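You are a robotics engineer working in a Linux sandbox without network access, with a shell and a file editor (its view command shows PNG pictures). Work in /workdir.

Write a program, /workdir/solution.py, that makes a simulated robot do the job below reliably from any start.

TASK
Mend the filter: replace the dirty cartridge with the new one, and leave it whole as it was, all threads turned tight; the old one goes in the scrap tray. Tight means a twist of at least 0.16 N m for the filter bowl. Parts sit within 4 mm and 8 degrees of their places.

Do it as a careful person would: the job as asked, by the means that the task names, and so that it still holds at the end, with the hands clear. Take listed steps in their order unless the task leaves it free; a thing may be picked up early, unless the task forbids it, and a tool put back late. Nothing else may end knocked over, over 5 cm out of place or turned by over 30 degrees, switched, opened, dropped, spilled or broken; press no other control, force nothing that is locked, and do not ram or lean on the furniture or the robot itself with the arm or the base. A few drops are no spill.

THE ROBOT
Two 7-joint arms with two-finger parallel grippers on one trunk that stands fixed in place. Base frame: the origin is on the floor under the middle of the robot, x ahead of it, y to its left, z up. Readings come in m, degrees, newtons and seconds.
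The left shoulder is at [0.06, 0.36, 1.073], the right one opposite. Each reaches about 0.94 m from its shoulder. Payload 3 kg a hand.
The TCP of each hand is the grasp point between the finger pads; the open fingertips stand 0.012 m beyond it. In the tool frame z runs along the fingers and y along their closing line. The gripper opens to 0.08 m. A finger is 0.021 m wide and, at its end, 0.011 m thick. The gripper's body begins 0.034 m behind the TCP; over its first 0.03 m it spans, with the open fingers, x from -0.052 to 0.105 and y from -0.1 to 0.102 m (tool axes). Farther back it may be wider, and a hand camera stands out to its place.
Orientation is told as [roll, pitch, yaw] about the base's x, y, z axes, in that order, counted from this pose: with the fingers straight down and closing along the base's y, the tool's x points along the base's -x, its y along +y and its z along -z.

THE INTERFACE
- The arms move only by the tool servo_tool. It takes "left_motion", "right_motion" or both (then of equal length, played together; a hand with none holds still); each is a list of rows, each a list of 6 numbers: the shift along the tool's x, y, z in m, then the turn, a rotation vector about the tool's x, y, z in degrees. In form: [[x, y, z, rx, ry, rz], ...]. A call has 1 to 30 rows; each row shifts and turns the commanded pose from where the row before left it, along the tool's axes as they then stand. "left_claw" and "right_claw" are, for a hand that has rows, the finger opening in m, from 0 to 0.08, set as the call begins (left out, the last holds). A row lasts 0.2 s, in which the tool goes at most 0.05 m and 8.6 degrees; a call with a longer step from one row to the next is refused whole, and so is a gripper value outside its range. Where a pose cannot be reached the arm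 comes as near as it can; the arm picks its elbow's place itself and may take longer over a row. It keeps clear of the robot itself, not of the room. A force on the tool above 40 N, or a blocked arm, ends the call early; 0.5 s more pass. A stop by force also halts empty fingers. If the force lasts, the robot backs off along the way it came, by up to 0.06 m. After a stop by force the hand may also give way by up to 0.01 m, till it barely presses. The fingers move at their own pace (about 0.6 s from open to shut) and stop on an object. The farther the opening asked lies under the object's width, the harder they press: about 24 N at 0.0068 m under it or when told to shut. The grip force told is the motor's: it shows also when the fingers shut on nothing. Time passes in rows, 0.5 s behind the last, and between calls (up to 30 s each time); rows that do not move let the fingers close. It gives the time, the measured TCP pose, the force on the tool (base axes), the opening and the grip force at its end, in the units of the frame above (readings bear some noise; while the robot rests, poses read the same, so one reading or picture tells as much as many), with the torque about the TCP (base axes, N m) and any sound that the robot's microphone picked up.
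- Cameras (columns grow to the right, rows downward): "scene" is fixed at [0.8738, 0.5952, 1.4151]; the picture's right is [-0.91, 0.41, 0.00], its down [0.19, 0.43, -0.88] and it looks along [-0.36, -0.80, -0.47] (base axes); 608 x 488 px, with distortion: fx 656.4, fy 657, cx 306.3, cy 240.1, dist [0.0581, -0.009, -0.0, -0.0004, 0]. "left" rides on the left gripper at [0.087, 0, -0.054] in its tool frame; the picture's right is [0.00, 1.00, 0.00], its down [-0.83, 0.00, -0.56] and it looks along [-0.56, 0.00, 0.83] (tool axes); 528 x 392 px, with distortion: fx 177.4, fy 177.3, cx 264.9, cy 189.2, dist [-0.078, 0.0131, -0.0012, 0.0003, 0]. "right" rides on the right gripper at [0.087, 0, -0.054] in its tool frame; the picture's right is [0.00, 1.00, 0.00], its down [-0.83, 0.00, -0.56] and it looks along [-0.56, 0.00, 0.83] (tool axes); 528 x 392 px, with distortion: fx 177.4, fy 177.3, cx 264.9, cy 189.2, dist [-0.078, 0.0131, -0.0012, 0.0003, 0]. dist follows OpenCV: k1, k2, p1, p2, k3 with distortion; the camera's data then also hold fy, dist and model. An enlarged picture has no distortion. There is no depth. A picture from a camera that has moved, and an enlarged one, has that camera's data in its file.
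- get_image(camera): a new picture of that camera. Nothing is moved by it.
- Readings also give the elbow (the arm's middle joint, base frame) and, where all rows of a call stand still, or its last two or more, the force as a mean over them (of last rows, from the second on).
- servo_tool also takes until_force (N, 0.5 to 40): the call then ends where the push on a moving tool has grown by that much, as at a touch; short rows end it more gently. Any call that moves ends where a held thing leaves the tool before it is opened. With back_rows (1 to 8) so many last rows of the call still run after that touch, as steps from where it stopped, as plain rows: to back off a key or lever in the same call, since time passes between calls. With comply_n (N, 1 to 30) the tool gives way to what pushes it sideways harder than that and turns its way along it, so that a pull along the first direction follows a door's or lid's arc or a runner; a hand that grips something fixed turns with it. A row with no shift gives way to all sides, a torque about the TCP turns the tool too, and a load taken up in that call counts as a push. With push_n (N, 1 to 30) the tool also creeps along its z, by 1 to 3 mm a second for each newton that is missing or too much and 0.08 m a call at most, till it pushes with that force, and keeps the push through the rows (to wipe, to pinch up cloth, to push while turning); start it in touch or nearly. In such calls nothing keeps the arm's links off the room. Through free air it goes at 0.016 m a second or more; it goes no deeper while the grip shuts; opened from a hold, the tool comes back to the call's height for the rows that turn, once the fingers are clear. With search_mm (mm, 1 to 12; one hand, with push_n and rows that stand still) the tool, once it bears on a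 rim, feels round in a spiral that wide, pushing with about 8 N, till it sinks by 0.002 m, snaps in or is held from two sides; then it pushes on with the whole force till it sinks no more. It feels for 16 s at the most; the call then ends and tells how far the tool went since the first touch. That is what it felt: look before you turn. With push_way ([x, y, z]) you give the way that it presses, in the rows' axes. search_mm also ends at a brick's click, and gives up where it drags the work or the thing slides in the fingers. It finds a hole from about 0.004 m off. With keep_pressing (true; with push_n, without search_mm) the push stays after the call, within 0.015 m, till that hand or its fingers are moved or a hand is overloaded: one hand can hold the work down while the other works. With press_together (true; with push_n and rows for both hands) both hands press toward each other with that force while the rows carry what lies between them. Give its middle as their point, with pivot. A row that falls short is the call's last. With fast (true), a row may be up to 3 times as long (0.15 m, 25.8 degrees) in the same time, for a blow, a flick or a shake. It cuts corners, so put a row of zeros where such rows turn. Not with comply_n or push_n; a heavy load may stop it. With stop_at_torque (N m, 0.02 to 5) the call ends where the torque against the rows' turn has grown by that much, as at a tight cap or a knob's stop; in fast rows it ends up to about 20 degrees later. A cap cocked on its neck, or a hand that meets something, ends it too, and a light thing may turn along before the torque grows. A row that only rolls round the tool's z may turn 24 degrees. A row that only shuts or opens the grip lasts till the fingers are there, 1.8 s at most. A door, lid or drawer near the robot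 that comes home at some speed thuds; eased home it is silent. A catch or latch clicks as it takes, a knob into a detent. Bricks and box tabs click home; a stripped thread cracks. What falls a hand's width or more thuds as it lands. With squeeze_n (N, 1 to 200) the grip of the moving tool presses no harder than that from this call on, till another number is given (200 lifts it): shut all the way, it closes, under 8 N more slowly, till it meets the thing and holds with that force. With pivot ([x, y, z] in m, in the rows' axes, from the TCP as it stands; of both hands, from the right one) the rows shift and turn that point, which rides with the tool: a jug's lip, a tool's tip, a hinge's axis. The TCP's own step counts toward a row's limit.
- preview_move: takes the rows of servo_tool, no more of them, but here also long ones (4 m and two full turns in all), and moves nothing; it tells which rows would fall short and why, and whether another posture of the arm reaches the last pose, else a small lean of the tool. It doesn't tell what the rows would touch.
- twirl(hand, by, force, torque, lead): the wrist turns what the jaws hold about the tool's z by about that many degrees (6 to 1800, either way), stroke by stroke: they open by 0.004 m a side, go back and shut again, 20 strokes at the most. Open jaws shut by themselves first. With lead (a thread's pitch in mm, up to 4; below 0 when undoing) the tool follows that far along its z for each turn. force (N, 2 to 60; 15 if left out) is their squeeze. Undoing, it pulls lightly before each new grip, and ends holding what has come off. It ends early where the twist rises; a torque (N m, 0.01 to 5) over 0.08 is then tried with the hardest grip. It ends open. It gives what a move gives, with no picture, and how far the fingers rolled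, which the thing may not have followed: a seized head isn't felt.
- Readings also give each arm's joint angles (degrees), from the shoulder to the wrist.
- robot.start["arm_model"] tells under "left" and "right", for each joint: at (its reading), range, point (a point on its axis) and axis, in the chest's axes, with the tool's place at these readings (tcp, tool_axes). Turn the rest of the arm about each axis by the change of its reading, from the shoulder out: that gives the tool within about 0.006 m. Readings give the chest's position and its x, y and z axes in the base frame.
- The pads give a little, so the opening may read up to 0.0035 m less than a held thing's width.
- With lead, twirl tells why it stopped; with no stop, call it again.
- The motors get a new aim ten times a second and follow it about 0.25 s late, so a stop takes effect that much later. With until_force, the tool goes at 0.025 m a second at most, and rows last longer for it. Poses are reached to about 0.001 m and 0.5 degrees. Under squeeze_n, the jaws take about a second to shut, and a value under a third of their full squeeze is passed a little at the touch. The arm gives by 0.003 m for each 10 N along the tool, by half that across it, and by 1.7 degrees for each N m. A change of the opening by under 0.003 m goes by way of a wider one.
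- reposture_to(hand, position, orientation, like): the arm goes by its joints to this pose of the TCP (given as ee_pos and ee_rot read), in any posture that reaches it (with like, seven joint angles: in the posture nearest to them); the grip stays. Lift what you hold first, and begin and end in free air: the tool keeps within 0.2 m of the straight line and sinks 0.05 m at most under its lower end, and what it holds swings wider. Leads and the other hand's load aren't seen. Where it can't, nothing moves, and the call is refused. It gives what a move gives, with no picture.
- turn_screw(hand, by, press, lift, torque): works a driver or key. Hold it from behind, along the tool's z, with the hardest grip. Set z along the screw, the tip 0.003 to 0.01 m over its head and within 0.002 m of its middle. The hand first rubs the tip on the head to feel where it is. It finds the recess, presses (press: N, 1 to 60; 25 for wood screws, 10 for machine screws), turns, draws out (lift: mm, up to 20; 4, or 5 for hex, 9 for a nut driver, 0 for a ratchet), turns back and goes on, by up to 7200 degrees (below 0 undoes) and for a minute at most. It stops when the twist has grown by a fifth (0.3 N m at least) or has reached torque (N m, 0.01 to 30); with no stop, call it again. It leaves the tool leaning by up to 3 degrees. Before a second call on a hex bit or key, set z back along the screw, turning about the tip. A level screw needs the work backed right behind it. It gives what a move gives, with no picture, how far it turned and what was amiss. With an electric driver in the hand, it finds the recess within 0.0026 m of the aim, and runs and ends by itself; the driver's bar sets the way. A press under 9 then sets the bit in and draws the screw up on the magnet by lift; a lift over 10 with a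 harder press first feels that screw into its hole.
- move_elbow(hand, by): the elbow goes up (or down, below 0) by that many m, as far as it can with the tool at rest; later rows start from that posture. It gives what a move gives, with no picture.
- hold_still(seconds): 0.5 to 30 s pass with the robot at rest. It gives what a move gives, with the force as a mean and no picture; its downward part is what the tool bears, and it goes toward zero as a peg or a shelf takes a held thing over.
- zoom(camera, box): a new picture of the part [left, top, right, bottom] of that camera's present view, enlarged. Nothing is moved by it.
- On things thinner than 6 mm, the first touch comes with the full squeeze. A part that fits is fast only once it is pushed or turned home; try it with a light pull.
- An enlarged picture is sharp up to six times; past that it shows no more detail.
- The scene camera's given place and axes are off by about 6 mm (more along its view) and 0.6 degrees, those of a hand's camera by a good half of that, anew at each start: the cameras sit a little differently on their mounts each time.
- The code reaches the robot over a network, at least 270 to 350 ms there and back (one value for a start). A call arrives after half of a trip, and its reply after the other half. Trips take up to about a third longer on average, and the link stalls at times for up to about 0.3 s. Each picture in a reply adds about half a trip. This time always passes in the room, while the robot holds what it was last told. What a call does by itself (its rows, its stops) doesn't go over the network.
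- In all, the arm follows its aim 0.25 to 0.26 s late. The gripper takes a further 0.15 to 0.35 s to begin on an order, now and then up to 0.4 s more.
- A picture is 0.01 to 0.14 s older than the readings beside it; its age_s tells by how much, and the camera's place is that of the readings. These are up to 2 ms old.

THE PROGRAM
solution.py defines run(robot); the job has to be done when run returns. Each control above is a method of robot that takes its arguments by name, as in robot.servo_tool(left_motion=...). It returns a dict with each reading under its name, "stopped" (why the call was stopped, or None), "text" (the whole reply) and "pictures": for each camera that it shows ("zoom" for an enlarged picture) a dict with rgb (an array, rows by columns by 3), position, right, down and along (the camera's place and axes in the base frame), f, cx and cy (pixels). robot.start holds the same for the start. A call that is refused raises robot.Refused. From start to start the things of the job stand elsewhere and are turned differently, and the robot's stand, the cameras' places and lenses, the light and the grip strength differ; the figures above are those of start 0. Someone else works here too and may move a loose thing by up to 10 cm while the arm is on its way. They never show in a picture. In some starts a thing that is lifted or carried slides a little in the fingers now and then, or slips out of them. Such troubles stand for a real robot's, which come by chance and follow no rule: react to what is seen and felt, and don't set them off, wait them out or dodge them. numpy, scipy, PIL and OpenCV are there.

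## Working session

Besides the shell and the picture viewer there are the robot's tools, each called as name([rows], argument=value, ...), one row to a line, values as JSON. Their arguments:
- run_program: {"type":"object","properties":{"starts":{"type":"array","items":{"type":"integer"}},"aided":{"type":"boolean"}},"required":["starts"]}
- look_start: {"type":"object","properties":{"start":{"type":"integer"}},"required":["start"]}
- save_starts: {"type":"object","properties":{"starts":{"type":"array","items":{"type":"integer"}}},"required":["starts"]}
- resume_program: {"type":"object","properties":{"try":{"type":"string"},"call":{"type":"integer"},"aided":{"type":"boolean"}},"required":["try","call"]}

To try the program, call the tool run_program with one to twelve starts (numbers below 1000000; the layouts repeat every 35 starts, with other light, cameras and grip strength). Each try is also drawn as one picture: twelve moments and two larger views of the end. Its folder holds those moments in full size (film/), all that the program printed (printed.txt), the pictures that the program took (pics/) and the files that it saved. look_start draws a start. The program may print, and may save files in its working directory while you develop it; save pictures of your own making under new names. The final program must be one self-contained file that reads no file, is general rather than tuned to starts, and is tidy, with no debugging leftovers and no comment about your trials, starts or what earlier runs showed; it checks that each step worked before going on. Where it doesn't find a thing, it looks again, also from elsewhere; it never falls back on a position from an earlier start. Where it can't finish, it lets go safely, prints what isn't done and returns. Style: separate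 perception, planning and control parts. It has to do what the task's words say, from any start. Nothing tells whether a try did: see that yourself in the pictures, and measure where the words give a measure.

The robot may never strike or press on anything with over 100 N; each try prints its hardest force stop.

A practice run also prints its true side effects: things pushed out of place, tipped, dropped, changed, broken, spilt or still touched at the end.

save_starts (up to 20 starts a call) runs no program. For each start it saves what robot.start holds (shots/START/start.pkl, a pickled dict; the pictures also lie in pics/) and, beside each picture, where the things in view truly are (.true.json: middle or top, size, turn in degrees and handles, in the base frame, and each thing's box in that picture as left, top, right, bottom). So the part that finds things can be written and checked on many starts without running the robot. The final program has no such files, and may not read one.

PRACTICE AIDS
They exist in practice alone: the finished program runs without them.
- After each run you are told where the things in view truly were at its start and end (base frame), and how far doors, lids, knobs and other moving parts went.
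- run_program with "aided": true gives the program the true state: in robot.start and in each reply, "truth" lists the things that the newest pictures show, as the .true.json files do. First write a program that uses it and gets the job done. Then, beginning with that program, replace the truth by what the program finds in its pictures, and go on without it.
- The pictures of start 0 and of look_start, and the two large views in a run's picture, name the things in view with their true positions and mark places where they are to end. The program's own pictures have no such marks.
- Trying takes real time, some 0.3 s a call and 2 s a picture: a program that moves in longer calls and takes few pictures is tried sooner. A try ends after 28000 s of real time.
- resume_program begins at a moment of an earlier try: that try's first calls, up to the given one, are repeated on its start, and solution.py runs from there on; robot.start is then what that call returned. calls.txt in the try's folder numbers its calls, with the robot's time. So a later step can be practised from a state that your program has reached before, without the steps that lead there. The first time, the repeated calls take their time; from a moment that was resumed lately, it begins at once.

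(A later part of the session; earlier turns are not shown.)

run_program(starts=[1,15,16], aided=true)

```text
start 1: the program ran to its end; ended at 295 s after 139 calls; force stops 0; side effects: none; picture: runs/009_start1/film.png
truly, at the start (base frame, m): cartridge middle [0.434, 0.1, 0.872], turned -12.0 degrees; filter bowl middle [0.64, -0.015, 0.91], turned -90.0 degrees; dirty cartridge middle [0.64, -0.015, 0.91], turned -90.0 degrees; scrap top [0.493, -0.054, 0.854], turned -20.0 degrees; blue t-shirt middle [0.532, 0.269, 0.876]; scrap tray middle [0.493, -0.054, 0.861], turned -20.0 degrees; cup pallet middle [0.75, 0.445, 0.875], turned -90.0 degrees
truly, at the end (base frame, m): cartridge middle [0.399, 0.124, 0.872], turned 25.0 degrees; filter bowl middle [0.557, 0.067, 0.88], turned 69.0 degrees; dirty cartridge middle [0.603, 0.088, 0.865], turned -145.0 degrees; scrap top [0.493, -0.054, 0.854], turned -20.0 degrees; blue t-shirt middle [0.532, 0.269, 0.876]
06] op 0.0001 29.0 j [34.5, 81.5, 95.5, 68.5, -84.2, 98.6, -202.5] stop None
     [('filter bowl', [0.557, 0.067, 0.88], 69.0, 0)]
tight t 271.2 p [0.2389, 0.3554, 0.9829] [0.0, -0.5, -55.5] F [-0.7, -0.1, 0.0] T [-0.01, -0.01, 0.02] op 0.0001 28.7 j [34.5, 81.4, 95.3, 68.5, -84.0, 98.6, -200.7] stop None
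     [('filter bowl', [0.557, 0.067, 0.88], 69.0, 0)]
tight t 273.5 p [0.2389, 0.3554, 0.9829] [0.0, -0.5, -57.5] F [0.5, -0.6, -0.1] T [0.0, 0.0, -0.05] op 0.0001 28.5 j [34.6, 82.4, 96.7, 68.5, -85.5, 99.5, -198.6] stop None
     [('filter bowl', [0.557, 0.067, 0.88], 69.0, 0)]
tight t 275.7 p [0.2389, 0.3553, 0.9828] [0.0, -0.5, -59.4] F [-0.5, 0.0, 0.4] T [-0.02, -0.02, -0.03] op 0.0001 29.3 j [34.6, 82.3, 96.6, 68.5, -85.3, 99.4, -196.8] stop None
     [('filter bowl', [0.557, 0.067, 0.88], 69.0, 0)]
tight t 278.0 p [0.2388, 0.3553, 0.9827] [0.0, -0.5, -61.6] F [0.8, -0.1, -0.2] T [0.0, 0.02, -0.04] op 0.0001 29.4 j [34.6, 82.2, 96.4, 68.5, -85.1, 99.3, -194.5] stop None
     [('filter bowl', [0.557, 0.067, 0.88], 69.0, 0)]
tight t 280.4 p [0.2394, 0.3557, 0.9828] [0.0, -0.5, -63.4] F [1.1, 0.7, 0.4] T [0.02, 0.02, 0.04] op 0.0001 28.2 j [34.7, 82.1, 96.2, 68.2, -85.0, 99.2, -192.9] stop None
     [('filter bowl', [0.557, 0.067, 0.88], 69.0, 0)]
tight t 282.6 p [0.2392, 0.3549, 0.9824] [0.0, -0.6, -65.6] F [-0.9, 0.1, -0.2] T [-0.01, -0.01, -0.03] op 0.0001 28.7 j [34.5, 82.0, 96.1, 68.6, -84.7, 99.1, -190.5] stop None
     [('filter bowl', [0.557, 0.067, 0.88], 69.0, 0)]
tight t 284.9 p [0.2394, 0.3557, 0.9823] [0.3, -0.2, -67.5] F [0.6, -0.2, 0.5] T [0.0, -0.03, 0.0] op 0.0001 28.7 j [34.3, 81.9, 95.9, 68.9, -84.8, 98.5, -188.5] stop None
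     [('filter bowl', [0.557, 0.067, 0.88], 69.0, 0)]
tight t 287.2 p [0.2394, 0.3557, 0.9823] [0.3, -0.2, -69.3] F [1.7, 0.8, -0.2] T [0.03, -0.03, 0.0] op 0.0001 29.0 j [34.3, 81.8, 95.8, 68.9, -84.7, 98.5, -186.7] stop None
     [('filter bowl', [0.557, 0.067, 0.88], 69.0, 0)]
tight t 289.5 p [0.2394, 0.3557, 0.9822] [0.3, -0.2, -71.7] F [0.6, 0.3, -0.4] T [0.0, 0.0, -0.02] op 0.0001 28.9 j [34.3, 81.6, 95.6, 68.9, -84.5, 98.4, -184.4] stop None
     [('filter bowl', [0.557, 0.067, 0.88], 69.0, 0)]
   TEXT 292.9 ['right hand out of reach, approached as far as the arm can: row 3 (row 3: the arm would meet the other arm; short by 0.002 m and 4.0 degrees)']
   TEXT 294.6 ['right hand out of reach, approached as far as the arm can: row 1 (row 1: the arm would meet the other arm; short by 0.029 m and 0.0 degrees)']

start 15: the program ran to its end; ended at 202 s after 109 calls; force stops 0; side effects: none; picture: runs/009_start15/film.png
truly, at the start (base frame, m): cartridge middle [0.716, 0.071, 0.872], turned -25.0 degrees; filter bowl middle [0.79, -0.065, 0.91], turned -90.0 degrees; dirty cartridge middle [0.79, -0.065, 0.91], turned -90.0 degrees; scrap top [0.631, -0.109, 0.854], turned -103.0 degrees; blue t-shirt middle [0.682, 0.219, 0.876]; scrap tray middle [0.631, -0.109, 0.861], turned -103.0 degrees
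truly, at the end (base frame, m): cartridge middle [0.79, -0.064, 0.91], turned -25.0 degrees; filter bowl middle [0.79, -0.065, 0.91], turned -83.0 degrees; dirty cartridge middle [0.631, -0.108, 0.876], turned -90.0 degrees; scrap top [0.631, -0.109, 0.854], turned -103.0 degrees; scrap tray middle [0.631, -0.109, 0.861], turned -103.0 degrees; blue t-shirt middle [0.682, 0.219, 0.876]
-0.1, 0.0, -29.0] F [0.0, -0.4, 0.2] T [-0.01, 0.04, -0.01] op 0.0488 36.4 j [34.2, 34.1, 1.7, 96.9, -1.3, 49.1, 65.5] stop None
down t 146.2 p [0.7899, -0.065, 0.9262] [0.1, 0.0, 129.9] F [0.4, -1.0, 0.2] T [0.0, 0.0, 0.0] op 0.0488 36.1 j [11.3, 58.5, 21.4, 51.4, -19.0, 72.9, -101.3] stop stopped in row 4 (right hand): the force on the tool changed by as much as was asked; the commanded pose now lies on the row's line, as far along as the tool got
screw t 151.2 p [0.7902, -0.0653, 0.9255] [0.1, -0.1, -35.4] F [0.9, -3.0, -2.4] T [-0.05, -0.01, -0.01] op 0.0488 36.0 j [23.5, 56.5, -2.8, 52.5, 2.4, 70.9, 56.6] stop None
     [('filter bowl', [0.79, -0.065, 0.913], 105.0, 0)]
screw t 163.4 p [0.7907, -0.0654, 0.9253] [-0.1, -0.2, -35.6] F [0.3, -3.9, -0.1] T [0.01, 0.0, 0.02] op 0.0485 36.0 j [23.9, 56.7, -3.6, 52.1, 3.0, 71.2, 56.6] stop None
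     [('filter bowl', [0.79, -0.065, 0.912], -81.0, 0)]
screw t 175.3 p [0.7902, -0.0653, 0.9253] [0.2, 0.0, -35.4] F [1.8, -3.4, -0.7] T [0.04, 0.01, -0.01] op 0.0487 35.7 j [24.0, 56.4, -3.9, 52.7, 3.6, 70.8, 56.1] stop None
     [('filter bowl', [0.79, -0.065, 0.911], 95.0, 0)]
   TEXT 187.2 ['stopped in row 24 (right hand): the torque grew by the amount asked; the commanded pose is now the measured one']
screw t 187.2 p [0.7902, -0.0653, 0.9256] [0.1, 0.0, -22.0] F [0.1, -0.8, -0.4] T [-0.03, -0.02, -0.16] op 0.0491 36.2 j [23.2, 56.5, -2.4, 52.4, 2.2, 71.0, 43.2] stop stopped in row 24 (right hand): the torque grew by the amount asked; the commanded pose is now the measured one
     [('filter bowl', [0.79, -0.065, 0.91], -76.0, 0)]
tight t 189.4 p [0.7902, -0.0653, 0.9255] [0.1, 0.0, -23.2] F [0.2, -0.7, -0.5] T [-0.04, 0.02, 0.22] op 0.0491 35.6 j [23.3, 56.5, -2.5, 52.4, 2.3, 71.0, 44.3] stop None
     [('filter bowl', [0.79, -0.065, 0.91], -78.0, 0)]
tight t 191.6 p [0.7902, -0.0653, 0.9255] [0.1, 0.0, -25.3] F [-1.1, -0.5, 0.6] T [0.0, 0.0, 0.21] op 0.0491 35.8 j [23.4, 56.5, -2.8, 52.4, 2.6, 71.0, 46.3] stop None
     [('filter bowl', [0.79, -0.065, 0.91], -80.0, 0)]
tight t 193.8 p [0.7902, -0.0653, 0.9255] [0.1, 0.0, -27.2] F [-0.4, 0.8, 0.2] T [0.01, -0.01, 0.22] op 0.0491 36.2 j [23.6, 56.5, -3.1, 52.4, 2.8, 71.0, 48.2] stop None
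     [('filter bowl', [0.79, -0.065, 0.91], -82.0, 0)]
tight t 196.0 p [0.7902, -0.0653, 0.9255] [0.1, 0.0, -29.1] F [0.2, -0.2, -0.6] T [0.0, 0.03, 0.29] op 0.0491 35.9 j [23.7, 56.5, -3.4, 52.4, 3.1, 71.0, 50.0] stop None
     [('filter bowl', [0.79, -0.065, 0.91], -83.0, 0)]

start 16: the program ran to its end; ended at 197 s after 107 calls; force stops 0; side effects: none; picture: runs/009_start16/film.png
truly, at the start (base frame, m): cartridge middle [0.829, 0.1, 0.872], turned -154.0 degrees; filter bowl middle [0.74, 0.035, 0.91], turned -90.0 degrees; dirty cartridge middle [0.74, 0.035, 0.91], turned -90.0 degrees; scrap top [0.601, 0.018, 0.854], turned -96.0 degrees; blue t-shirt middle [0.633, 0.319, 0.876]; scrap tray middle [0.601, 0.018, 0.861], turned -96.0 degrees
truly, at the end (base frame, m): cartridge middle [0.74, 0.034, 0.91], turned -146.0 degrees; filter bowl middle [0.74, 0.035, 0.91], turned -86.0 degrees; dirty cartridge middle [0.601, 0.018, 0.876], turned -90.0 degrees; scrap top [0.601, 0.018, 0.854], turned -96.0 degrees; scrap tray middle [0.601, 0.018, 0.861], turned -96.0 degrees; blue t-shirt middle [0.633, 0.319, 0.876]
 138.8 p [0.74, 0.0348, 0.9207] [0.1, 0.0, -150.1] F [-3.0, 2.1, -1.2] T [-0.02, -0.08, 0.0] op 0.0484 32.6 j [5.9, 50.9, 30.2, 69.7, -25.3, 65.7, -113.1] stop None
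     [('filter bowl', [0.74, 0.035, 0.913], 105.0, 0)]
screw t 150.7 p [0.7398, 0.0346, 0.921] [0.1, 0.1, -150.2] F [-5.0, 1.8, -0.6] T [-0.02, -0.11, 0.01] op 0.0487 32.2 j [5.4, 50.9, 30.9, 69.9, -26.0, 65.7, -112.9] stop None
     [('filter bowl', [0.74, 0.035, 0.912], -79.0, 0)]
screw t 163.0 p [0.7397, 0.0348, 0.9202] [0.1, -0.2, -150.4] F [-3.8, -0.7, -0.1] T [-0.02, -0.06, 0.02] op 0.049 32.6 j [6.3, 50.7, 29.5, 69.7, -24.6, 65.6, -113.7] stop None
     [('filter bowl', [0.74, 0.035, 0.911], 95.0, 0)]
   TEXT 174.5 ['stopped in row 24 (left hand): the torque grew by the amount asked; the commanded pose is now the measured one']
screw t 174.5 p [0.7397, 0.0347, 0.9202] [0.1, 0.0, -134.7] F [-2.0, 0.6, -0.7] T [-0.04, 0.01, -0.12] op 0.0498 33.1 j [7.2, 50.2, 27.9, 70.1, -23.3, 65.0, -98.5] stop stopped in row 24 (left hand): the torque grew by the amount asked; the commanded pose is now the measured one
     [('filter bowl', [0.74, 0.035, 0.91], -75.0, 0)]
tight t 176.7 p [0.7396, 0.0347, 0.9202] [0.2, 0.0, -136.1] F [-0.4, -0.2, 0.1] T [0.02, -0.01, 0.19] op 0.0498 33.1 j [7.1, 50.2, 28.2, 70.1, -23.5, 65.1, -99.8] stop None
     [('filter bowl', [0.74, 0.035, 0.91], -76.0, 0)]
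tight t 178.9 p [0.7396, 0.0347, 0.9202] [0.2, 0.0, -138.2] F [-0.2, -0.4, 0.1] T [0.05, -0.04, 0.2] op 0.0498 32.8 j [6.9, 50.3, 28.5, 70.1, -23.8, 65.1, -101.8] stop None
     [('filter bowl', [0.74, 0.035, 0.91], -78.0, 0)]
tight t 181.1 p [0.7396, 0.0347, 0.9202] [0.2, 0.0, -140.0] F [-0.4, 0.3, 0.3] T [-0.01, 0.02, 0.21] op 0.0498 33.0 j [6.7, 50.4, 28.7, 70.1, -24.0, 65.2, -103.5] stop None
     [('filter bowl', [0.74, 0.035, 0.91], -80.0, 0)]
tight t 183.4 p [0.7396, 0.0347, 0.9202] [0.2, 0.0, -142.1] F [-0.5, 0.4, 1.0] T [0.01, -0.01, 0.25] op 0.0498 32.9 j [6.5, 50.5, 29.1, 70.0, -24.3, 65.2, -105.5] stop None
     [('filter bowl', [0.74, 0.035, 0.91], -82.0, 0)]
tight t 185.6 p [0.7396, 0.0347, 0.9202] [0.2, 0.0, -144.0] F [-0.4, 0.0, 0.4] T [0.02, 0.02, 0.21] op 0.0498 32.8 j [6.3, 50.6, 29.4, 70.0, -24.5, 65.3, -107.3] stop None
     [('filter bowl', [0.74, 0.035, 0.91], -84.0, 0)]
tight t 187.8 p [0.7396, 0.0347, 0.9202] [0.2, 0.0, -145.9] F [0.0, 0.1, -0.5] T [0.0, 0.02, 0.3] op 0.0498 33.0 j [6.2, 50.6, 29.6, 70.0, -24.8, 65.4, -109.1] stop None
     [('filter bowl', [0.74, 0.035, 0.91], -86.0, 0)]
```

```bash
cd /workdir; for D in $(ls -d runs/* | tail -3); do echo == $D; ls $D; cut -c1-190 $D/printed.txt; done
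```

```text
== runs/009_start1
calls.txt
data.pkl
film
film.png
pics
printed.txt
solution.py
right 0.5978219441740616 0.5117945642621137
survey t 5.4 p [0.581, -0.0154, 1.0793] [-0.1, 0.0, -0.1] F [0.5, 0.6, 0.5] T [0.0, -0.04, 0.02] op 0.0799 0.0 j [18.8, 13.6, 16.2, 100.1, -4.2, 67.0, 36.3] stop None
cal t 12.3 p [0.6394, -0.0144, 0.9752] [0.0, -0.1, 149.7] F [0.0, -0.5, -0.1] T [0.03, -0.01, 0.02] op 0.0799 0.0 j [4.0, 31.1, 32.1, 94.5, -18.3, 59.9, -108.1] stop None
cal t 17.3 p [0.6399, -0.0152, 0.9758] [-0.1, -0.2, 57.5] F [0.5, 0.1, 0.2] T [-0.01, 0.03, 0.01] op 0.0799 0.0 j [16.1, 28.0, 17.1, 95.1, -9.3, 58.0, -21.3] stop None
cal t 22.2 p [0.6399, -0.0146, 0.9756] [0.2, 0.0, -34.9] F [0.4, 0.5, 0.6] T [0.0, -0.01, -0.02] op 0.0799 0.2 j [28.4, 27.1, 2.8, 95.2, -1.5, 57.6, 66.5] stop None
undo t 30.2 p [0.6399, -0.015, 0.9179] [0.2, 0.0, 149.8] F [0.4, -0.3, 0.0] T [-0.02, -0.02, 0.07] op 0.0495 39.8 j [2.3, 36.6, 33.7, 96.1, -24.0, 54.9, -104.9] stop None
undo t 40.6 p [0.6409, -0.0156, 0.9192] [0.1, 0.0, 150.0] F [3.2, -1.7, -1.3] T [0.04, 0.0, -0.03] op 0.0487 39.8 j [1.6, 36.8, 34.5, 96.0, -24.6, 55.0, -104.9] stop None
undo t 51.5 p [0.6401, -0.0151, 0.9208] [0.0, -0.2, 150.0] F [1.5, -0.4, -2.2] T [0.03, 0.01, 0.05] op 0.0483 39.6 j [2.3, 36.3, 33.6, 96.1, -23.3, 54.9, -105.6] stop None
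undo t 61.8 p [0.6401, -0.0147, 0.9225] [0.2, 0.1, 149.7] F [0.9, -0.7, 0.2] T [-0.01, -0.02, 0.01] op 0.0489 39.7 j [2.0, 36.3, 34.1, 95.9, -24.1, 55.3, -104.7] stop None
   MOVED filter bowl [0.64, -0.015, 0.914] [0.639, -0.015, 0.919] 0 -69.0 t 63.2 tcp [ 0.6396 -0.0146  0.9277]
pull t 63.2 p [0.6396, -0.0146, 0.9277] [0.2, 0.1, 149.6] F [-0.3, 0.2, 0.3] T [0.03, 0.0, 0.01] op 0.0489 39.8 j [1.9, 35.8, 34.3, 95.9, -23.8, 55.8, -104.8] stop None
   INHAND filter bowl [-1.  -0.1  8.5] tilt 0 t 65.3 tcp [ 0.6398 -0.0156  0.9825] op 0.0489
lifted t 65.3 p [0.6398, -0.0156, 0.9825] [0.2, 0.1, 149.6] F [0.6, 0.6, 0.0] T [-0.01, 0.01, -0.02] op 0.0489 40.3 j [0.8, 31.8, 36.2, 93.8, -20.9, 61.4, -106.5] stop None
park [0.54  0.085 0.91 ] 0.06792893218813453
   TEXT 70.9 ['right hand out of reach, approached as far as the arm can: row 18 (row 18: joint 7 at its end (1 is at the shoulder); short by 0.004 m and 4.0 degrees)']
down t 75.0 p [0.5573, 0.0676, 0.8882] [0.0, 0.0, -72.9] F [-0.3, 0.5, 0.3] T [-0.02, -0.01, -0.01] op 0.0489 39.4 j [-18.0, 82.4, 87.1, 97.1, -82.8, 86.2, -208.5] stop stopped in row 6 (rig
   TEXT 79.9 ['right hand out of reach, approached as far as the arm can: row 1 (row 1: joint 7 at its end (1 is at the shoulder); short by 0.02 m and 7.0 degrees)']
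   TEXT 85.4 ['right hand out of reach, approached as far as the arm can: row 4 (row 4: joint 2, 7 at its end (1 is at the shoulder); short by 0.013 m and 0.0 degrees)']
   TEXT 86.6 ['right hand out of reach, approached as far as the arm can: row 1 (row 1: joint 2, 7 at its end (1 is at the shoulder); short by 0.023 m and 0.0 degrees)']
   INHAND dirty cartridge [ 22.1 138.7   7.7] tilt 0 t 89.2 tcp [ 0.5145 -0.078   0.9177] op 0.0002
grab dirty cartridge t 89.2 p [0.5145, -0.078, 0.9177] [0.0, 0.0, -72.4] F [0.4, -0.6, 1.6] T [0.0, -0.02, -0.02] op 0.0002 30.5 j [-43.3, 98.1, 99.9, 123.1, -91.5, 102.7, -208.7] stop None
   INHAND dirty cartridge [-224.    94.6   48.3] tilt 0 t 95.3 tcp [0.4821 0.17   0.9579] op 0.0002
   INHAND dirty cartridge [-223.7   95.    62.6] tilt 0 t 97.4 tcp [0.4818 0.1694 0.973 ] op 0.0002
   INHAND dirty cartridge [-371.9  133.    62. ] tilt 0 t 100.0 tcp [0.4008 0.2994 0.9716] op 0.0002
   INHAND dirty cartridge [-371.4  133.8   -9.8] tilt 0 t 102.3 tcp [0.4002 0.2986 0.9002] op 0.0002
   INHAND dirty cartridge [-371.3  134.   -33.8] tilt 0 t 105.0 tcp [0.4    0.2984 0.8762] op 0.0002
down t 105.0 p [0.4, 0.2984, 0.8762] [0.0, 0.0, -72.4] F [1.0, 0.5, 0.3] T [-0.01, -0.01, -0.02] op 0.0002 30.5 j [20.1, 83.6, 83.5, 71.8, -81.9, 85.9, -196.4] stop None
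lean 0 yaw -29.17254501836001
   TEXT 110.6 ['right hand out of reach, approached as far as the arm can: row 1 (row 1: the arm would meet the other arm; short by 0.023 m and 4.0 degrees)']
   INHAND cartridge [37.6 56.3  9.6] tilt 0 t 121.7 tcp [0.3909 0.0478 0.8816] op 0.0
grab cartridge t 121.7 p [0.3909, 0.0478, 0.8816] [0.0, 0.0, -73.3] F [0.3, 0.0, -0.3] T [0.03, 0.06, -0.02] op 0.0 27.8 j [-27.3, 80.9, 88.8, 125.8, -83.3, 83.7, -188.6] stop None
   INHAND cartridge [-201.3  -27.5   33.7] tilt 0 t 127.8 tcp [0.4026 0.3007 0.9057] op 0.0
   INHAND cartridge [-201.1  -28.1   87.9] tilt 0 t 129.2 tcp [0.4031 0.3007 0.9599] op 0.0
   INHAND cartridge [ 35.1 -29.5  89.6] tilt 0 t 132.3 tcp [0.4723 0.0746 0.9615] op 0.0
   INHAND cartridge [ 79.9 -25.9  72.5] tilt 0 t 134.3 tcp [0.4818 0.0308 0.9444] op 0.0
   INHAND cartridge [195.7 -46.5  71.5] tilt 0 t 136.3 tcp [ 0.5334 -0.0744  0.9448] op 0.0
   TEXT 136.3 ['right hand out of reach, approached as far as the arm can: row 5 (row 5: joint 2, 7 at its end (1 is at the shoulder); short by 0.032 m and 1.0 degrees)']
   INHAND cartridge [199.4 -52.9  70.1] tilt 0 t 137.4 tcp [ 0.5376 -0.0778  0.9437] op 0.0
   TEXT 137.4 ['right hand out of reach, approached as far as the arm can: row 1 (row 1: joint 2, 7 at its end (1 is at the shoulder); short by 0.02 m and 1.0 degrees)']
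   INHAND cartridge [203.5 -58.6  70.2] tilt 0 t 138.5 tcp [ 0.5426 -0.0812  0.9438] op 0.0
   TEXT 138.5 ['right hand out of reach, approached as far as the arm can: row 1 (row 1: joint 2, 7 at its end (1 is at the shoulder); short by 0.019 m and 1.0 degrees)']
   INHAND cartridge [203.4 -58.6  44.5] tilt 0 t 141.2 tcp [ 0.5427 -0.0812  0.9181] op 0.0
down t 141.2 p [0.5427, -0.0812, 0.9181] [0.2, -0.4, -75.1] F [-0.1, 0.1, -0.6] T [-0.01, 0.04, 0.03] op 0.0 28.1 j [-42.5, 93.7, 98.2, 118.7, -89.7, 99.2, -208.9] stop None
   INHAND filter bowl [134.8   4.2   7.6] tilt 0 t 164.0 tcp [ 0.5519 -0.0677  0.8885] op 0.0
grab filter bowl t 164.0 p [0.5519, -0.0677, 0.8885] [0.5, -0.4, -90.8] F [-1.3, -0.2, -0.3] T [-0.01, 0.01, -0.02] op 0.0 30.4 j [-40.6, 80.0, 88.1, 116.3, -82.4, 84.2, -194.0] stop None
   MOVED cartridge [0.434, 0.1, 0.872] [0.399, 0.124, 0.872] 0 25.0 t 170.9 tcp [0.3923 0.1804 0.9105]
   MOVED dirty cartridge [0.64, -0.015, 0.91] [0.603, 0.088, 0.865] 90 -145.0 t 170.9 tcp [0.3923 0.1804 0.9105]
   INHAND filter bowl [-110.8  166.    32.9] tilt 0 t 170.9 tcp [0.3923 0.1804 0.9105] op 0.0
   INHAND filter bowl [-250.9  259.2   45.7] tilt 0 t 175.2 tcp [0.3009 0.3219 0.9212] op 0.0
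   INHAND filter bowl [-250.8  259.1  114.7] tilt 0 t 176.7 tcp [0.3004 0.3222 0.9907] op 0.0
   INHAND filter bowl [-339.3   39.2  114.9] tilt 0 t 178.7 tcp [0.3007 0.2943 0.9918] op 0.0
   TEXT 178.7 ['right hand out of reach, approached as far as the arm can: row 6 (row 6: joint 7 at its end (1 is at the shoulder); short by 0.003 m and 5.0 degrees)']
   INHAND filter bowl [-324.5   38.7  112.4] tilt 0 t 180.7 tcp [0.3118 0.2846 0.9895] op 0.0
   TEXT 180.7 ['right hand out of reach, approached as far as the arm can: row 2 (row 2: joint 7 at its end (1 is at the shoulder); short by 0.005 m and 0.0 degrees)']
   INHAND filter bowl [-319.3   40.7  111.9] tilt 0 t 181.9 tcp [0.3155 0.2816 0.9885] op 0.0
   TEXT 181.9 ['right hand out of reach, approached as far as the arm can: row 1 (row 1: joint 7 at its end (1 is at the shoulder); short by 0.005 m and 0.0 degrees)']
   INHAND filter bowl [-387.2   45.2   73.6] tilt 0 t 183.4 tcp [0.2678 0.3297 0.9489] op 0.0
   INHAND filter bowl [-427.3   48.3   69.5] tilt 0 t 184.7 tcp [0.2391 0.3577 0.9449] op 0.0
   TEXT 184.7 ['right hand out of reach, approached as far as the arm can: row 2 (row 2: the arm would meet the other arm; short by 0.019 m and 0.0 degrees)']
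   TEXT 185.8 ['right hand out of reach, approached as far as the arm can: row 1 (row 1: the arm would meet the other arm; short by 0.03 m and 0.0 degrees)']
   INHAND filter bowl [-426.5   48.5  108.1] tilt 0 t 189.2 tcp [0.2387 0.3566 0.9835] op 0.0
down t 189.2 p [0.2387, 0.3566, 0.9835] [0.1, -0.6, -48.8] F [-0.8, -0.6, 0.3] T [0.02, 0.0, -0.01] op 0.0 31.0 j [34.6, 80.0, 93.6, 68.3, -82.4, 97.4, -207.5] stop None
screw t 194.3 p [0.2388, 0.3566, 0.983] [0.2, 0.4, 145.8] F [-0.1, -0.8, 0.0] T [-0.03, 0.01, 0.01] op 0.0 31.1 j [34.4, 77.1, 89.7, 68.4, -78.0, 94.8, -42.5] stop None
     [('filter bowl', [0.557, 0.067, 0.88], 69.0, 0)]
   TEXT 198.9 ['right hand out of reach, approached as far as the arm can: row 10 (row 10: joint 7 at its end (1 is at the shoulder); short by 0.0 m and 19.0 degrees)']
screw t 206.3 p [0.2407, 0.3552, 0.983] [-0.2, 0.6, 127.4] F [0.2, -0.1, -0.4] T [0.01, -0.02, -0.01] op 0.0 31.5 j [34.2, 79.4, 92.8, 68.8, -81.6, 96.9, -23.8] stop None
     [('filter bowl', [0.557, 0.067, 0.88], 69.0, 0)]
screw t 218.8 p [0.2395, 0.3558, 0.9821] [-0.1, 0.4, 127.2] F [0.2, -1.0, 0.3] T [0.01, 0.04, 0.01] op 0.0002 27.2 j [34.2, 79.5, 92.8, 68.7, -81.4, 96.7, -23.5] stop None
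     [('filter bowl', [0.557, 0.067, 0.88], 69.0, 0)]
screw t 230.9 p [0.2391, 0.3562, 0.9827] [-0.2, 0.8, 127.1] F [-0.8, 0.6, -0.2] T [-0.01, 0.0, -0.02] op 0.0002 31.2 j [34.7, 79.4, 92.8, 68.2, -81.6, 97.1, -23.6] stop None
     [('filter bowl', [0.557, 0.067, 0.88], 69.0, 0)]
screw t 243.2 p [0.2399, 0.3559, 0.9834] [-0.1, 0.6, 127.1] F [0.3, -1.3, -0.5] T [0.0, 0.02, -0.01] op 0.0001 30.6 j [34.5, 79.4, 92.8, 68.3, -81.5, 97.0, -23.5] stop None
     [('filter bowl', [0.557, 0.067, 0.88], 69.0, 0)]
screw t 255.3 p [0.2404, 0.3565, 0.9831] [0.1, 0.7, 127.4] F [-0.4, -0.3, -0.1] T [-0.01, -0.02, 0.02] op 0.0 30.8 j [34.8, 79.1, 92.4, 67.8, -81.0, 96.9, -24.1] stop None
     [('filter bowl', [0.557, 0.067, 0.88], 69.0, 0)]
tight t 264.2 p [0.239, 0.3554, 0.983] [0.0, -0.5, -49.5] F [0.3, 0.0, -0.5] T [0.02, 0.01, 0.03] op 0.0001 29.4 j [34.5, 81.7, 95.8, 68.6, -84.6, 98.8, -206.7] stop None
     [('filter bowl', [0.557, 0.067, 0.88], 69.0, 0)]
tight t 266.5 p [0.239, 0.3554, 0.9829] [0.0, -0.5, -51.7] F [-0.3, 1.0, 0.8] T [-0.01, -0.02, 0.01] op 0.0001 28.8 j [34.5, 81.6, 95.6, 68.6, -84.4, 98.7, -204.5] stop None
     [('filter bowl', [0.557, 0.067, 0.88], 69.0, 0)]
tight t 268.8 p [0.239, 0.3554, 0.9829] [0.0, -0.5, -53.7] F [0.3, 0.4, 0.3] T [0.0, 0.01, -0.06] op 0.0001 29.0 j [34.5, 81.5, 95.5, 68.5, -84.2, 98.6, -202.5] stop None
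     [('filter bowl', [0.557, 0.067, 0.88], 69.0, 0)]
tight t 271.2 p [0.2389, 0.3554, 0.9829] [0.0, -0.5, -55.5] F [-0.7, -0.1, 0.0] T [-0.01, -0.01, 0.02] op 0.0001 28.7 j [34.5, 81.4, 95.3, 68.5, -84.0, 98.6, -200.7] stop None
     [('filter bowl', [0.557, 0.067, 0.88], 69.0, 0)]
tight t 273.5 p [0.2389, 0.3554, 0.9829] [0.0, -0.5, -57.5] F [0.5, -0.6, -0.1] T [0.0, 0.0, -0.05] op 0.0001 28.5 j [34.6, 82.4, 96.7, 68.5, -85.5, 99.5, -198.6] stop None
     [('filter bowl', [0.557, 0.067, 0.88], 69.0, 0)]
tight t 275.7 p [0.2389, 0.3553, 0.9828] [0.0, -0.5, -59.4] F [-0.5, 0.0, 0.4] T [-0.02, -0.02, -0.03] op 0.0001 29.3 j [34.6, 82.3, 96.6, 68.5, -85.3, 99.4, -196.8] stop None
     [('filter bowl', [0.557, 0.067, 0.88], 69.0, 0)]
tight t 278.0 p [0.2388, 0.3553, 0.9827] [0.0, -0.5, -61.6] F [0.8, -0.1, -0.2] T [0.0, 0.02, -0.04] op 0.0001 29.4 j [34.6, 82.2, 96.4, 68.5, -85.1, 99.3, -194.5] stop None
     [('filter bowl', [0.557, 0.067, 0.88], 69.0, 0)]
tight t 280.4 p [0.2394, 0.3557, 0.9828] [0.0, -0.5, -63.4] F [1.1, 0.7, 0.4] T [0.02, 0.02, 0.04] op 0.0001 28.2 j [34.7, 82.1, 96.2, 68.2, -85.0, 99.2, -192.9] stop None
     [('filter bowl', [0.557, 0.067, 0.88], 69.0, 0)]
tight t 282.6 p [0.2392, 0.3549, 0.9824] [0.0, -0.6, -65.6] F [-0.9, 0.1, -0.2] T [-0.01, -0.01, -0.03] op 0.0001 28.7 j [34.5, 82.0, 96.1, 68.6, -84.7, 99.1, -190.5] stop None
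     [('filter bowl', [0.557, 0.067, 0.88], 69.0, 0)]
tight t 284.9 p [0.2394, 0.3557, 0.9823] [0.3, -0.2, -67.5] F [0.6, -0.2, 0.5] T [0.0, -0.03, 0.0] op 0.0001 28.7 j [34.3, 81.9, 95.9, 68.9, -84.8, 98.5, -188.5] stop None
     [('filter bowl', [0.557, 0.067, 0.88], 69.0, 0)]
tight t 287.2 p [0.2394, 0.3557, 0.9823] [0.3, -0.2, -69.3] F [1.7, 0.8, -0.2] T [0.03, -0.03, 0.0] op 0.0001 29.0 j [34.3, 81.8, 95.8, 68.9, -84.7, 98.5, -186.7] stop None
     [('filter bowl', [0.557, 0.067, 0.88], 69.0, 0)]
tight t 289.5 p [0.2394, 0.3557, 0.9822] [0.3, -0.2, -71.7] F [0.6, 0.3, -0.4] T [0.0, 0.0, -0.02] op 0.0001 28.9 j [34.3, 81.6, 95.6, 68.9, -84.5, 98.4, -184.4] stop None
     [('filter bowl', [0.557, 0.067, 0.88], 69.0, 0)]
   TEXT 292.9 ['right hand out of reach, approached as far as the arm can: row 3 (row 3: the arm would meet the other arm; short by 0.002 m and 4.0 degrees)']
   TEXT 294.6 ['right hand out of reach, approached as far as the arm can: row 1 (row 1: the arm would meet the other arm; short by 0.029 m and 0.0 degrees)']
== runs/009_start15
calls.txt
data.pkl
film
film.png
pics
printed.txt
solution.py
right 0.7085836885501089 0.701962498848618
survey t 5.5 p [0.731, -0.0642, 1.0808] [-0.1, 0.0, 0.0] F [0.1, 0.0, 0.3] T [0.02, 0.02, 0.01] op 0.0801 0.0 j [18.0, 36.5, 9.0, 64.7, -5.5, 79.3, 26.3] stop None
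cal t 12.2 p [0.7904, -0.065, 0.9762] [0.2, 0.0, 149.9] F [0.3, 0.6, 0.6] T [-0.01, -0.01, 0.0] op 0.0801 0.1 j [10.0, 58.3, 26.8, 45.6, -23.1, 80.1, -120.7] stop None
cal t 16.9 p [0.7907, -0.0647, 0.9758] [0.1, -0.1, 57.3] F [0.4, -0.4, 0.7] T [-0.02, 0.01, 0.01] op 0.0801 0.1 j [15.3, 56.2, 14.4, 46.6, -12.1, 78.2, -31.4] stop None
cal t 21.6 p [0.7906, -0.0649, 0.9756] [0.0, 0.2, -35.0] F [0.3, -0.1, -0.3] T [-0.01, 0.03, 0.0] op 0.0801 0.1 j [21.3, 55.6, 1.5, 46.5, -1.1, 77.9, 57.4] stop None
undo t 29.3 p [0.7903, -0.0651, 0.9184] [0.1, 0.2, 149.7] F [-3.5, -1.8, -1.6] T [0.03, -0.03, 0.04] op 0.0495 35.9 j [7.5, 60.4, 29.1, 51.7, -26.5, 73.0, -118.5] stop None
undo t 39.8 p [0.7892, -0.0645, 0.9199] [0.0, -0.2, 150.2] F [-5.3, -0.1, -1.1] T [0.04, 0.0, -0.01] op 0.0484 35.5 j [8.5, 59.9, 27.0, 51.8, -24.1, 73.0, -119.8] stop None
undo t 50.4 p [0.7895, -0.0651, 0.9211] [0.1, -0.2, 150.0] F [-7.2, -4.6, 0.5] T [-0.01, 0.04, 0.04] op 0.0482 35.6 j [9.4, 59.6, 25.2, 51.5, -22.5, 73.0, -120.2] stop None
undo t 60.9 p [0.7902, -0.0648, 0.9227] [0.2, 0.1, 149.8] F [1.0, 0.1, -0.8] T [0.02, 0.0, 0.0] op 0.049 36.2 j [10.3, 59.3, 23.6, 51.2, -21.4, 73.0, -120.4] stop None
   MOVED filter bowl [0.79, -0.065, 0.915] [0.791, -0.065, 0.92] 0 -69.0 t 62.3 tcp [ 0.7906 -0.0648  0.9277]
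pull t 62.3 p [0.7906, -0.0648, 0.9277] [0.2, 0.2, 149.8] F [0.0, -1.1, -0.9] T [0.03, -0.01, 0.03] op 0.049 35.8 j [10.3, 59.1, 23.7, 50.8, -21.3, 73.6, -120.4] stop None
   INHAND filter bowl [ 0.4  0.5 11.9] tilt 0 t 64.3 tcp [ 0.7909 -0.0643  0.9819] op 0.0491
lifted t 64.3 p [0.7909, -0.0643, 0.9819] [0.2, 0.1, 149.8] F [-0.1, 0.3, 0.1] T [0.0, 0.01, -0.01] op 0.0491 35.2 j [11.6, 58.0, 23.8, 44.5, -20.6, 80.6, -121.5] stop None
park [0.61  0.035 0.91 ] 0.064704369859013
down t 74.2 p [0.6107, 0.0354, 0.8917] [0.0, 0.1, -29.3] F [-0.3, 1.0, 0.3] T [0.01, 0.02, -0.01] op 0.0491 35.3 j [33.4, 34.2, 2.6, 96.8, -1.8, 49.1, 66.0] stop stopped in row 5 (right hand
   INHAND dirty cartridge [0.2 0.4 7.6] tilt 0 t 85.5 tcp [ 0.7902 -0.0654  0.9176] op 0.0301
grab dirty cartridge t 85.5 p [0.7902, -0.0654, 0.9176] [0.0, 0.0, -0.3] F [-0.1, -0.1, 0.4] T [-0.02, 0.02, 0.01] op 0.0301 36.0 j [19.9, 57.1, 4.1, 52.6, -3.6, 70.4, 23.5] stop None
down t 95.0 p [0.6308, -0.1084, 0.8835] [0.0, 0.0, -0.3] F [0.0, -0.5, 1.6] T [0.02, 0.01, -0.03] op 0.0301 36.0 j [19.1, 26.8, 4.9, 110.8, -3.3, 42.5, 26.2] stop stopped in row 6 (right han
lean 0 yaw 118.55139187296021
   INHAND cartridge [-0.4  0.3  7.5] tilt 0 t 109.0 tcp [0.7165 0.0708 0.8795] op 0.0288
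grab cartridge t 109.0 p [0.7165, 0.0708, 0.8795] [0.0, -0.1, 118.2] F [-0.2, 0.2, -0.8] T [0.01, -0.01, -0.02] op 0.0288 35.9 j [21.8, 60.7, 21.4, 54.7, -20.0, 67.7, -77.6] stop None
down t 119.4 p [0.7906, -0.0646, 0.9174] [0.0, -0.1, 118.2] F [0.1, -0.1, 0.8] T [0.04, 0.0, -0.01] op 0.0288 36.0 j [11.8, 59.0, 20.2, 51.6, -18.1, 71.9, -89.9] stop stopped in row 10 (righ
   INHAND filter bowl [ 0.   0.  11.8] tilt 0 t 133.9 tcp [0.61   0.035  0.8918] op 0.0488
grab filter bowl t 133.9 p [0.61, 0.035, 0.8918] [-0.1, 0.0, -29.0] F [0.0, -0.4, 0.2] T [-0.01, 0.04, -0.01] op 0.0488 36.4 j [34.2, 34.1, 1.7, 96.9, -1.3, 49.1, 65.5] stop None
down t 146.2 p [0.7899, -0.065, 0.9262] [0.1, 0.0, 129.9] F [0.4, -1.0, 0.2] T [0.0, 0.0, 0.0] op 0.0488 36.1 j [11.3, 58.5, 21.4, 51.4, -19.0, 72.9, -101.3] stop stopped in row 4 (right han
screw t 151.2 p [0.7902, -0.0653, 0.9255] [0.1, -0.1, -35.4] F [0.9, -3.0, -2.4] T [-0.05, -0.01, -0.01] op 0.0488 36.0 j [23.5, 56.5, -2.8, 52.5, 2.4, 70.9, 56.6] stop None
     [('filter bowl', [0.79, -0.065, 0.913], 105.0, 0)]
screw t 163.4 p [0.7907, -0.0654, 0.9253] [-0.1, -0.2, -35.6] F [0.3, -3.9, -0.1] T [0.01, 0.0, 0.02] op 0.0485 36.0 j [23.9, 56.7, -3.6, 52.1, 3.0, 71.2, 56.6] stop None
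     [('filter bowl', [0.79, -0.065, 0.912], -81.0, 0)]
screw t 175.3 p [0.7902, -0.0653, 0.9253] [0.2, 0.0, -35.4] F [1.8, -3.4, -0.7] T [0.04, 0.01, -0.01] op 0.0487 35.7 j [24.0, 56.4, -3.9, 52.7, 3.6, 70.8, 56.1] stop None
     [('filter bowl', [0.79, -0.065, 0.911], 95.0, 0)]
   TEXT 187.2 ['stopped in row 24 (right hand): the torque grew by the amount asked; the commanded pose is now the measured one']
screw t 187.2 p [0.7902, -0.0653, 0.9256] [0.1, 0.0, -22.0] F [0.1, -0.8, -0.4] T [-0.03, -0.02, -0.16] op 0.0491 36.2 j [23.2, 56.5, -2.4, 52.4, 2.2, 71.0, 43.2] stop stopped in row 24 (rig
     [('filter bowl', [0.79, -0.065, 0.91], -76.0, 0)]
tight t 189.4 p [0.7902, -0.0653, 0.9255] [0.1, 0.0, -23.2] F [0.2, -0.7, -0.5] T [-0.04, 0.02, 0.22] op 0.0491 35.6 j [23.3, 56.5, -2.5, 52.4, 2.3, 71.0, 44.3] stop None
     [('filter bowl', [0.79, -0.065, 0.91], -78.0, 0)]
tight t 191.6 p [0.7902, -0.0653, 0.9255] [0.1, 0.0, -25.3] F [-1.1, -0.5, 0.6] T [0.0, 0.0, 0.21] op 0.0491 35.8 j [23.4, 56.5, -2.8, 52.4, 2.6, 71.0, 46.3] stop None
     [('filter bowl', [0.79, -0.065, 0.91], -80.0, 0)]
tight t 193.8 p [0.7902, -0.0653, 0.9255] [0.1, 0.0, -27.2] F [-0.4, 0.8, 0.2] T [0.01, -0.01, 0.22] op 0.0491 36.2 j [23.6, 56.5, -3.1, 52.4, 2.8, 71.0, 48.2] stop None
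     [('filter bowl', [0.79, -0.065, 0.91], -82.0, 0)]
tight t 196.0 p [0.7902, -0.0653, 0.9255] [0.1, 0.0, -29.1] F [0.2, -0.2, -0.6] T [0.0, 0.03, 0.29] op 0.0491 35.9 j [23.7, 56.5, -3.4, 52.4, 3.1, 71.0, 50.0] stop None
     [('filter bowl', [0.79, -0.065, 0.91], -83.0, 0)]
== runs/009_start16
calls.txt
data.pkl
film
film.png
pics
printed.txt
solution.py
left 0.6753653214505739 0.7286223393628697
survey t 5.2 p [0.6807, 0.0347, 1.0801] [0.1, 0.1, 0.0] F [-0.1, 0.1, 0.8] T [-0.02, -0.02, -0.03] op 0.08 0.0 j [17.7, 28.7, 13.3, 77.7, -6.6, 74.5, 31.2] stop None
cal t 9.0 p [0.7399, 0.0351, 0.9761] [0.0, 0.1, 34.9] F [-0.1, 0.1, -1.0] T [-0.01, 0.04, 0.02] op 0.08 0.1 j [21.4, 43.9, 6.3, 67.4, -4.5, 69.1, 62.5] stop None
cal t 13.9 p [0.7404, 0.0344, 0.9754] [-0.2, -0.1, -57.6] F [-0.6, -0.1, -0.8] T [0.02, -0.03, -0.03] op 0.08 0.0 j [12.4, 45.5, 20.4, 67.1, -15.1, 69.9, -25.3] stop None
cal t 18.6 p [0.7403, 0.0345, 0.9752] [0.0, 0.2, -149.9] F [-0.1, 0.5, -0.8] T [0.02, 0.0, -0.01] op 0.08 0.1 j [4.6, 48.5, 33.6, 66.7, -26.1, 71.8, -112.8] stop None
undo t 26.5 p [0.7398, 0.0345, 0.9186] [-0.1, 0.2, 34.8] F [-0.2, 0.4, -1.2] T [-0.04, 0.0, 0.01] op 0.0495 32.6 j [23.3, 46.9, 3.2, 70.6, -2.4, 62.7, 61.5] stop None
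undo t 37.4 p [0.7397, 0.0346, 0.9192] [0.0, 0.1, 35.0] F [0.2, -0.2, -0.1] T [0.04, 0.01, 0.03] op 0.0496 32.8 j [23.7, 46.8, 2.7, 70.6, -2.1, 62.7, 61.6] stop None
undo t 48.4 p [0.74, 0.0349, 0.9211] [0.1, 0.1, 35.0] F [-0.5, -0.7, -0.1] T [0.0, 0.0, 0.08] op 0.0488 32.6 j [22.8, 46.8, 4.1, 70.3, -3.2, 63.1, 62.1] stop None
undo t 58.6 p [0.74, 0.0345, 0.9222] [-0.1, 0.1, 34.8] F [-0.1, 0.3, -0.1] T [0.01, 0.04, 0.02] op 0.0482 32.7 j [23.1, 46.6, 3.6, 70.5, -2.7, 62.9, 61.6] stop None
   MOVED filter bowl [0.74, 0.034, 0.914] [0.74, 0.034, 0.919] 0 -70.0 t 60.0 tcp [0.7397 0.0344 0.9268]
pull t 60.0 p [0.7397, 0.0344, 0.9268] [-0.2, 0.1, 34.7] F [0.1, 0.9, 0.3] T [0.03, 0.0, 0.0] op 0.0482 32.8 j [23.1, 46.3, 3.6, 70.4, -2.7, 63.3, 61.6] stop None
   INHAND filter bowl [-0.2  0.4  8.1] tilt 0 t 62.0 tcp [0.7401 0.0346 0.9811] op 0.0482
lifted t 62.0 p [0.7401, 0.0346, 0.9811] [-0.1, 0.2, 34.7] F [0.0, -0.1, -0.7] T [0.02, -0.02, -0.04] op 0.0482 33.0 j [23.2, 43.4, 3.6, 67.2, -2.5, 69.4, 61.4] stop None
park [0.66  0.155 0.91 ] 0.06778889744907203
down t 69.7 p [0.6603, 0.1548, 0.8878] [0.0, 0.0, -56.2] F [-0.6, 0.3, -0.5] T [-0.03, 0.04, 0.0] op 0.0482 33.0 j [4.6, 28.8, 15.3, 108.0, -10.5, 44.5, -30.6] stop stopped in row 6 (left ha
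   INHAND dirty cartridge [-0.3  0.2  8.1] tilt 0 t 80.1 tcp [0.7397 0.0358 0.9181] op 0.03
grab dirty cartridge t 80.1 p [0.7397, 0.0358, 0.9181] [-0.1, -0.1, -0.2] F [-0.6, -0.1, 0.9] T [0.02, -0.03, 0.02] op 0.03 33.2 j [20.3, 46.8, 7.6, 71.1, -6.2, 62.3, 28.2] stop None
down t 89.4 p [0.6004, 0.0183, 0.8843] [-0.1, -0.1, -0.2] F [0.1, -0.6, 0.5] T [0.0, 0.05, -0.03] op 0.03 32.8 j [23.7, 29.3, 9.2, 107.0, -6.4, 44.1, 36.2] stop stopped in row 6 (left hand):
lean 9 yaw 36.14204123637166
   INHAND cartridge [1.1 0.2 5.4] tilt 7 t 100.8 tcp [0.8292 0.0997 0.8795] op 0.0292
grab cartridge t 100.8 p [0.8292, 0.0997, 0.8795] [-7.3, -5.2, 36.3] F [0.4, 0.4, 0.9] T [-0.02, 0.01, 0.0] op 0.0292 32.9 j [18.5, 58.4, 0.3, 58.1, -0.4, 54.5, 54.9] stop None
down t 110.4 p [0.7393, 0.0368, 0.9274] [-7.3, -5.2, 36.3] F [0.1, 0.0, 0.1] T [-0.02, 0.01, 0.0] op 0.0292 32.8 j [25.4, 40.3, 0.2, 83.0, -1.7, 47.8, 62.7] stop stopped in row 6 (left hand)
   MOVED cartridge [0.74, 0.036, 0.922] [0.74, 0.034, 0.91] 0 -146.0 t 111.8 tcp [0.7394 0.0367 0.9274]
   INHAND filter bowl [ 0.1 -0.3  7.2] tilt 0 t 122.9 tcp [0.6603 0.1551 0.8872] op 0.0484
grab filter bowl t 122.9 p [0.6603, 0.1551, 0.8872] [-0.2, 0.1, -56.5] F [0.0, 0.3, -0.2] T [0.02, 0.0, -0.03] op 0.0484 33.3 j [6.1, 28.7, 13.6, 107.9, -9.1, 44.6, -31.8] stop None
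down t 133.8 p [0.7398, 0.035, 0.9214] [0.1, 0.0, 15.0] F [-0.3, 0.1, -0.2] T [-0.06, 0.01, 0.0] op 0.0484 33.2 j [22.9, 46.7, 4.0, 70.4, -3.4, 63.0, 42.1] stop stopped in row 5 (left hand):
screw t 138.8 p [0.74, 0.0348, 0.9207] [0.1, 0.0, -150.1] F [-3.0, 2.1, -1.2] T [-0.02, -0.08, 0.0] op 0.0484 32.6 j [5.9, 50.9, 30.2, 69.7, -25.3, 65.7, -113.1] stop None
     [('filter bowl', [0.74, 0.035, 0.913], 105.0, 0)]
screw t 150.7 p [0.7398, 0.0346, 0.921] [0.1, 0.1, -150.2] F [-5.0, 1.8, -0.6] T [-0.02, -0.11, 0.01] op 0.0487 32.2 j [5.4, 50.9, 30.9, 69.9, -26.0, 65.7, -112.9] stop None
     [('filter bowl', [0.74, 0.035, 0.912], -79.0, 0)]
screw t 163.0 p [0.7397, 0.0348, 0.9202] [0.1, -0.2, -150.4] F [-3.8, -0.7, -0.1] T [-0.02, -0.06, 0.02] op 0.049 32.6 j [6.3, 50.7, 29.5, 69.7, -24.6, 65.6, -113.7] stop None
     [('filter bowl', [0.74, 0.035, 0.911], 95.0, 0)]
   TEXT 174.5 ['stopped in row 24 (left hand): the torque grew by the amount asked; the commanded pose is now the measured one']
screw t 174.5 p [0.7397, 0.0347, 0.9202] [0.1, 0.0, -134.7] F [-2.0, 0.6, -0.7] T [-0.04, 0.01, -0.12] op 0.0498 33.1 j [7.2, 50.2, 27.9, 70.1, -23.3, 65.0, -98.5] stop stopped in row 24 (le
     [('filter bowl', [0.74, 0.035, 0.91], -75.0, 0)]
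tight t 176.7 p [0.7396, 0.0347, 0.9202] [0.2, 0.0, -136.1] F [-0.4, -0.2, 0.1] T [0.02, -0.01, 0.19] op 0.0498 33.1 j [7.1, 50.2, 28.2, 70.1, -23.5, 65.1, -99.8] stop None
     [('filter bowl', [0.74, 0.035, 0.91], -76.0, 0)]
tight t 178.9 p [0.7396, 0.0347, 0.9202] [0.2, 0.0, -138.2] F [-0.2, -0.4, 0.1] T [0.05, -0.04, 0.2] op 0.0498 32.8 j [6.9, 50.3, 28.5, 70.1, -23.8, 65.1, -101.8] stop None
     [('filter bowl', [0.74, 0.035, 0.91], -78.0, 0)]
tight t 181.1 p [0.7396, 0.0347, 0.9202] [0.2, 0.0, -140.0] F [-0.4, 0.3, 0.3] T [-0.01, 0.02, 0.21] op 0.0498 33.0 j [6.7, 50.4, 28.7, 70.1, -24.0, 65.2, -103.5] stop None
     [('filter bowl', [0.74, 0.035, 0.91], -80.0, 0)]
tight t 183.4 p [0.7396, 0.0347, 0.9202] [0.2, 0.0, -142.1] F [-0.5, 0.4, 1.0] T [0.01, -0.01, 0.25] op 0.0498 32.9 j [6.5, 50.5, 29.1, 70.0, -24.3, 65.2, -105.5] stop None
     [('filter bowl', [0.74, 0.035, 0.91], -82.0, 0)]
tight t 185.6 p [0.7396, 0.0347, 0.9202] [0.2, 0.0, -144.0] F [-0.4, 0.0, 0.4] T [0.02, 0.02, 0.21] op 0.0498 32.8 j [6.3, 50.6, 29.4, 70.0, -24.5, 65.3, -107.3] stop None
     [('filter bowl', [0.74, 0.035, 0.91], -84.0, 0)]
tight t 187.8 p [0.7396, 0.0347, 0.9202] [0.2, 0.0, -145.9] F [0.0, 0.1, -0.5] T [0.0, 0.02, 0.3] op 0.0498 33.0 j [6.2, 50.6, 29.6, 70.0, -24.8, 65.4, -109.1] stop None
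     [('filter bowl', [0.74, 0.035, 0.91], -86.0, 0)]
```

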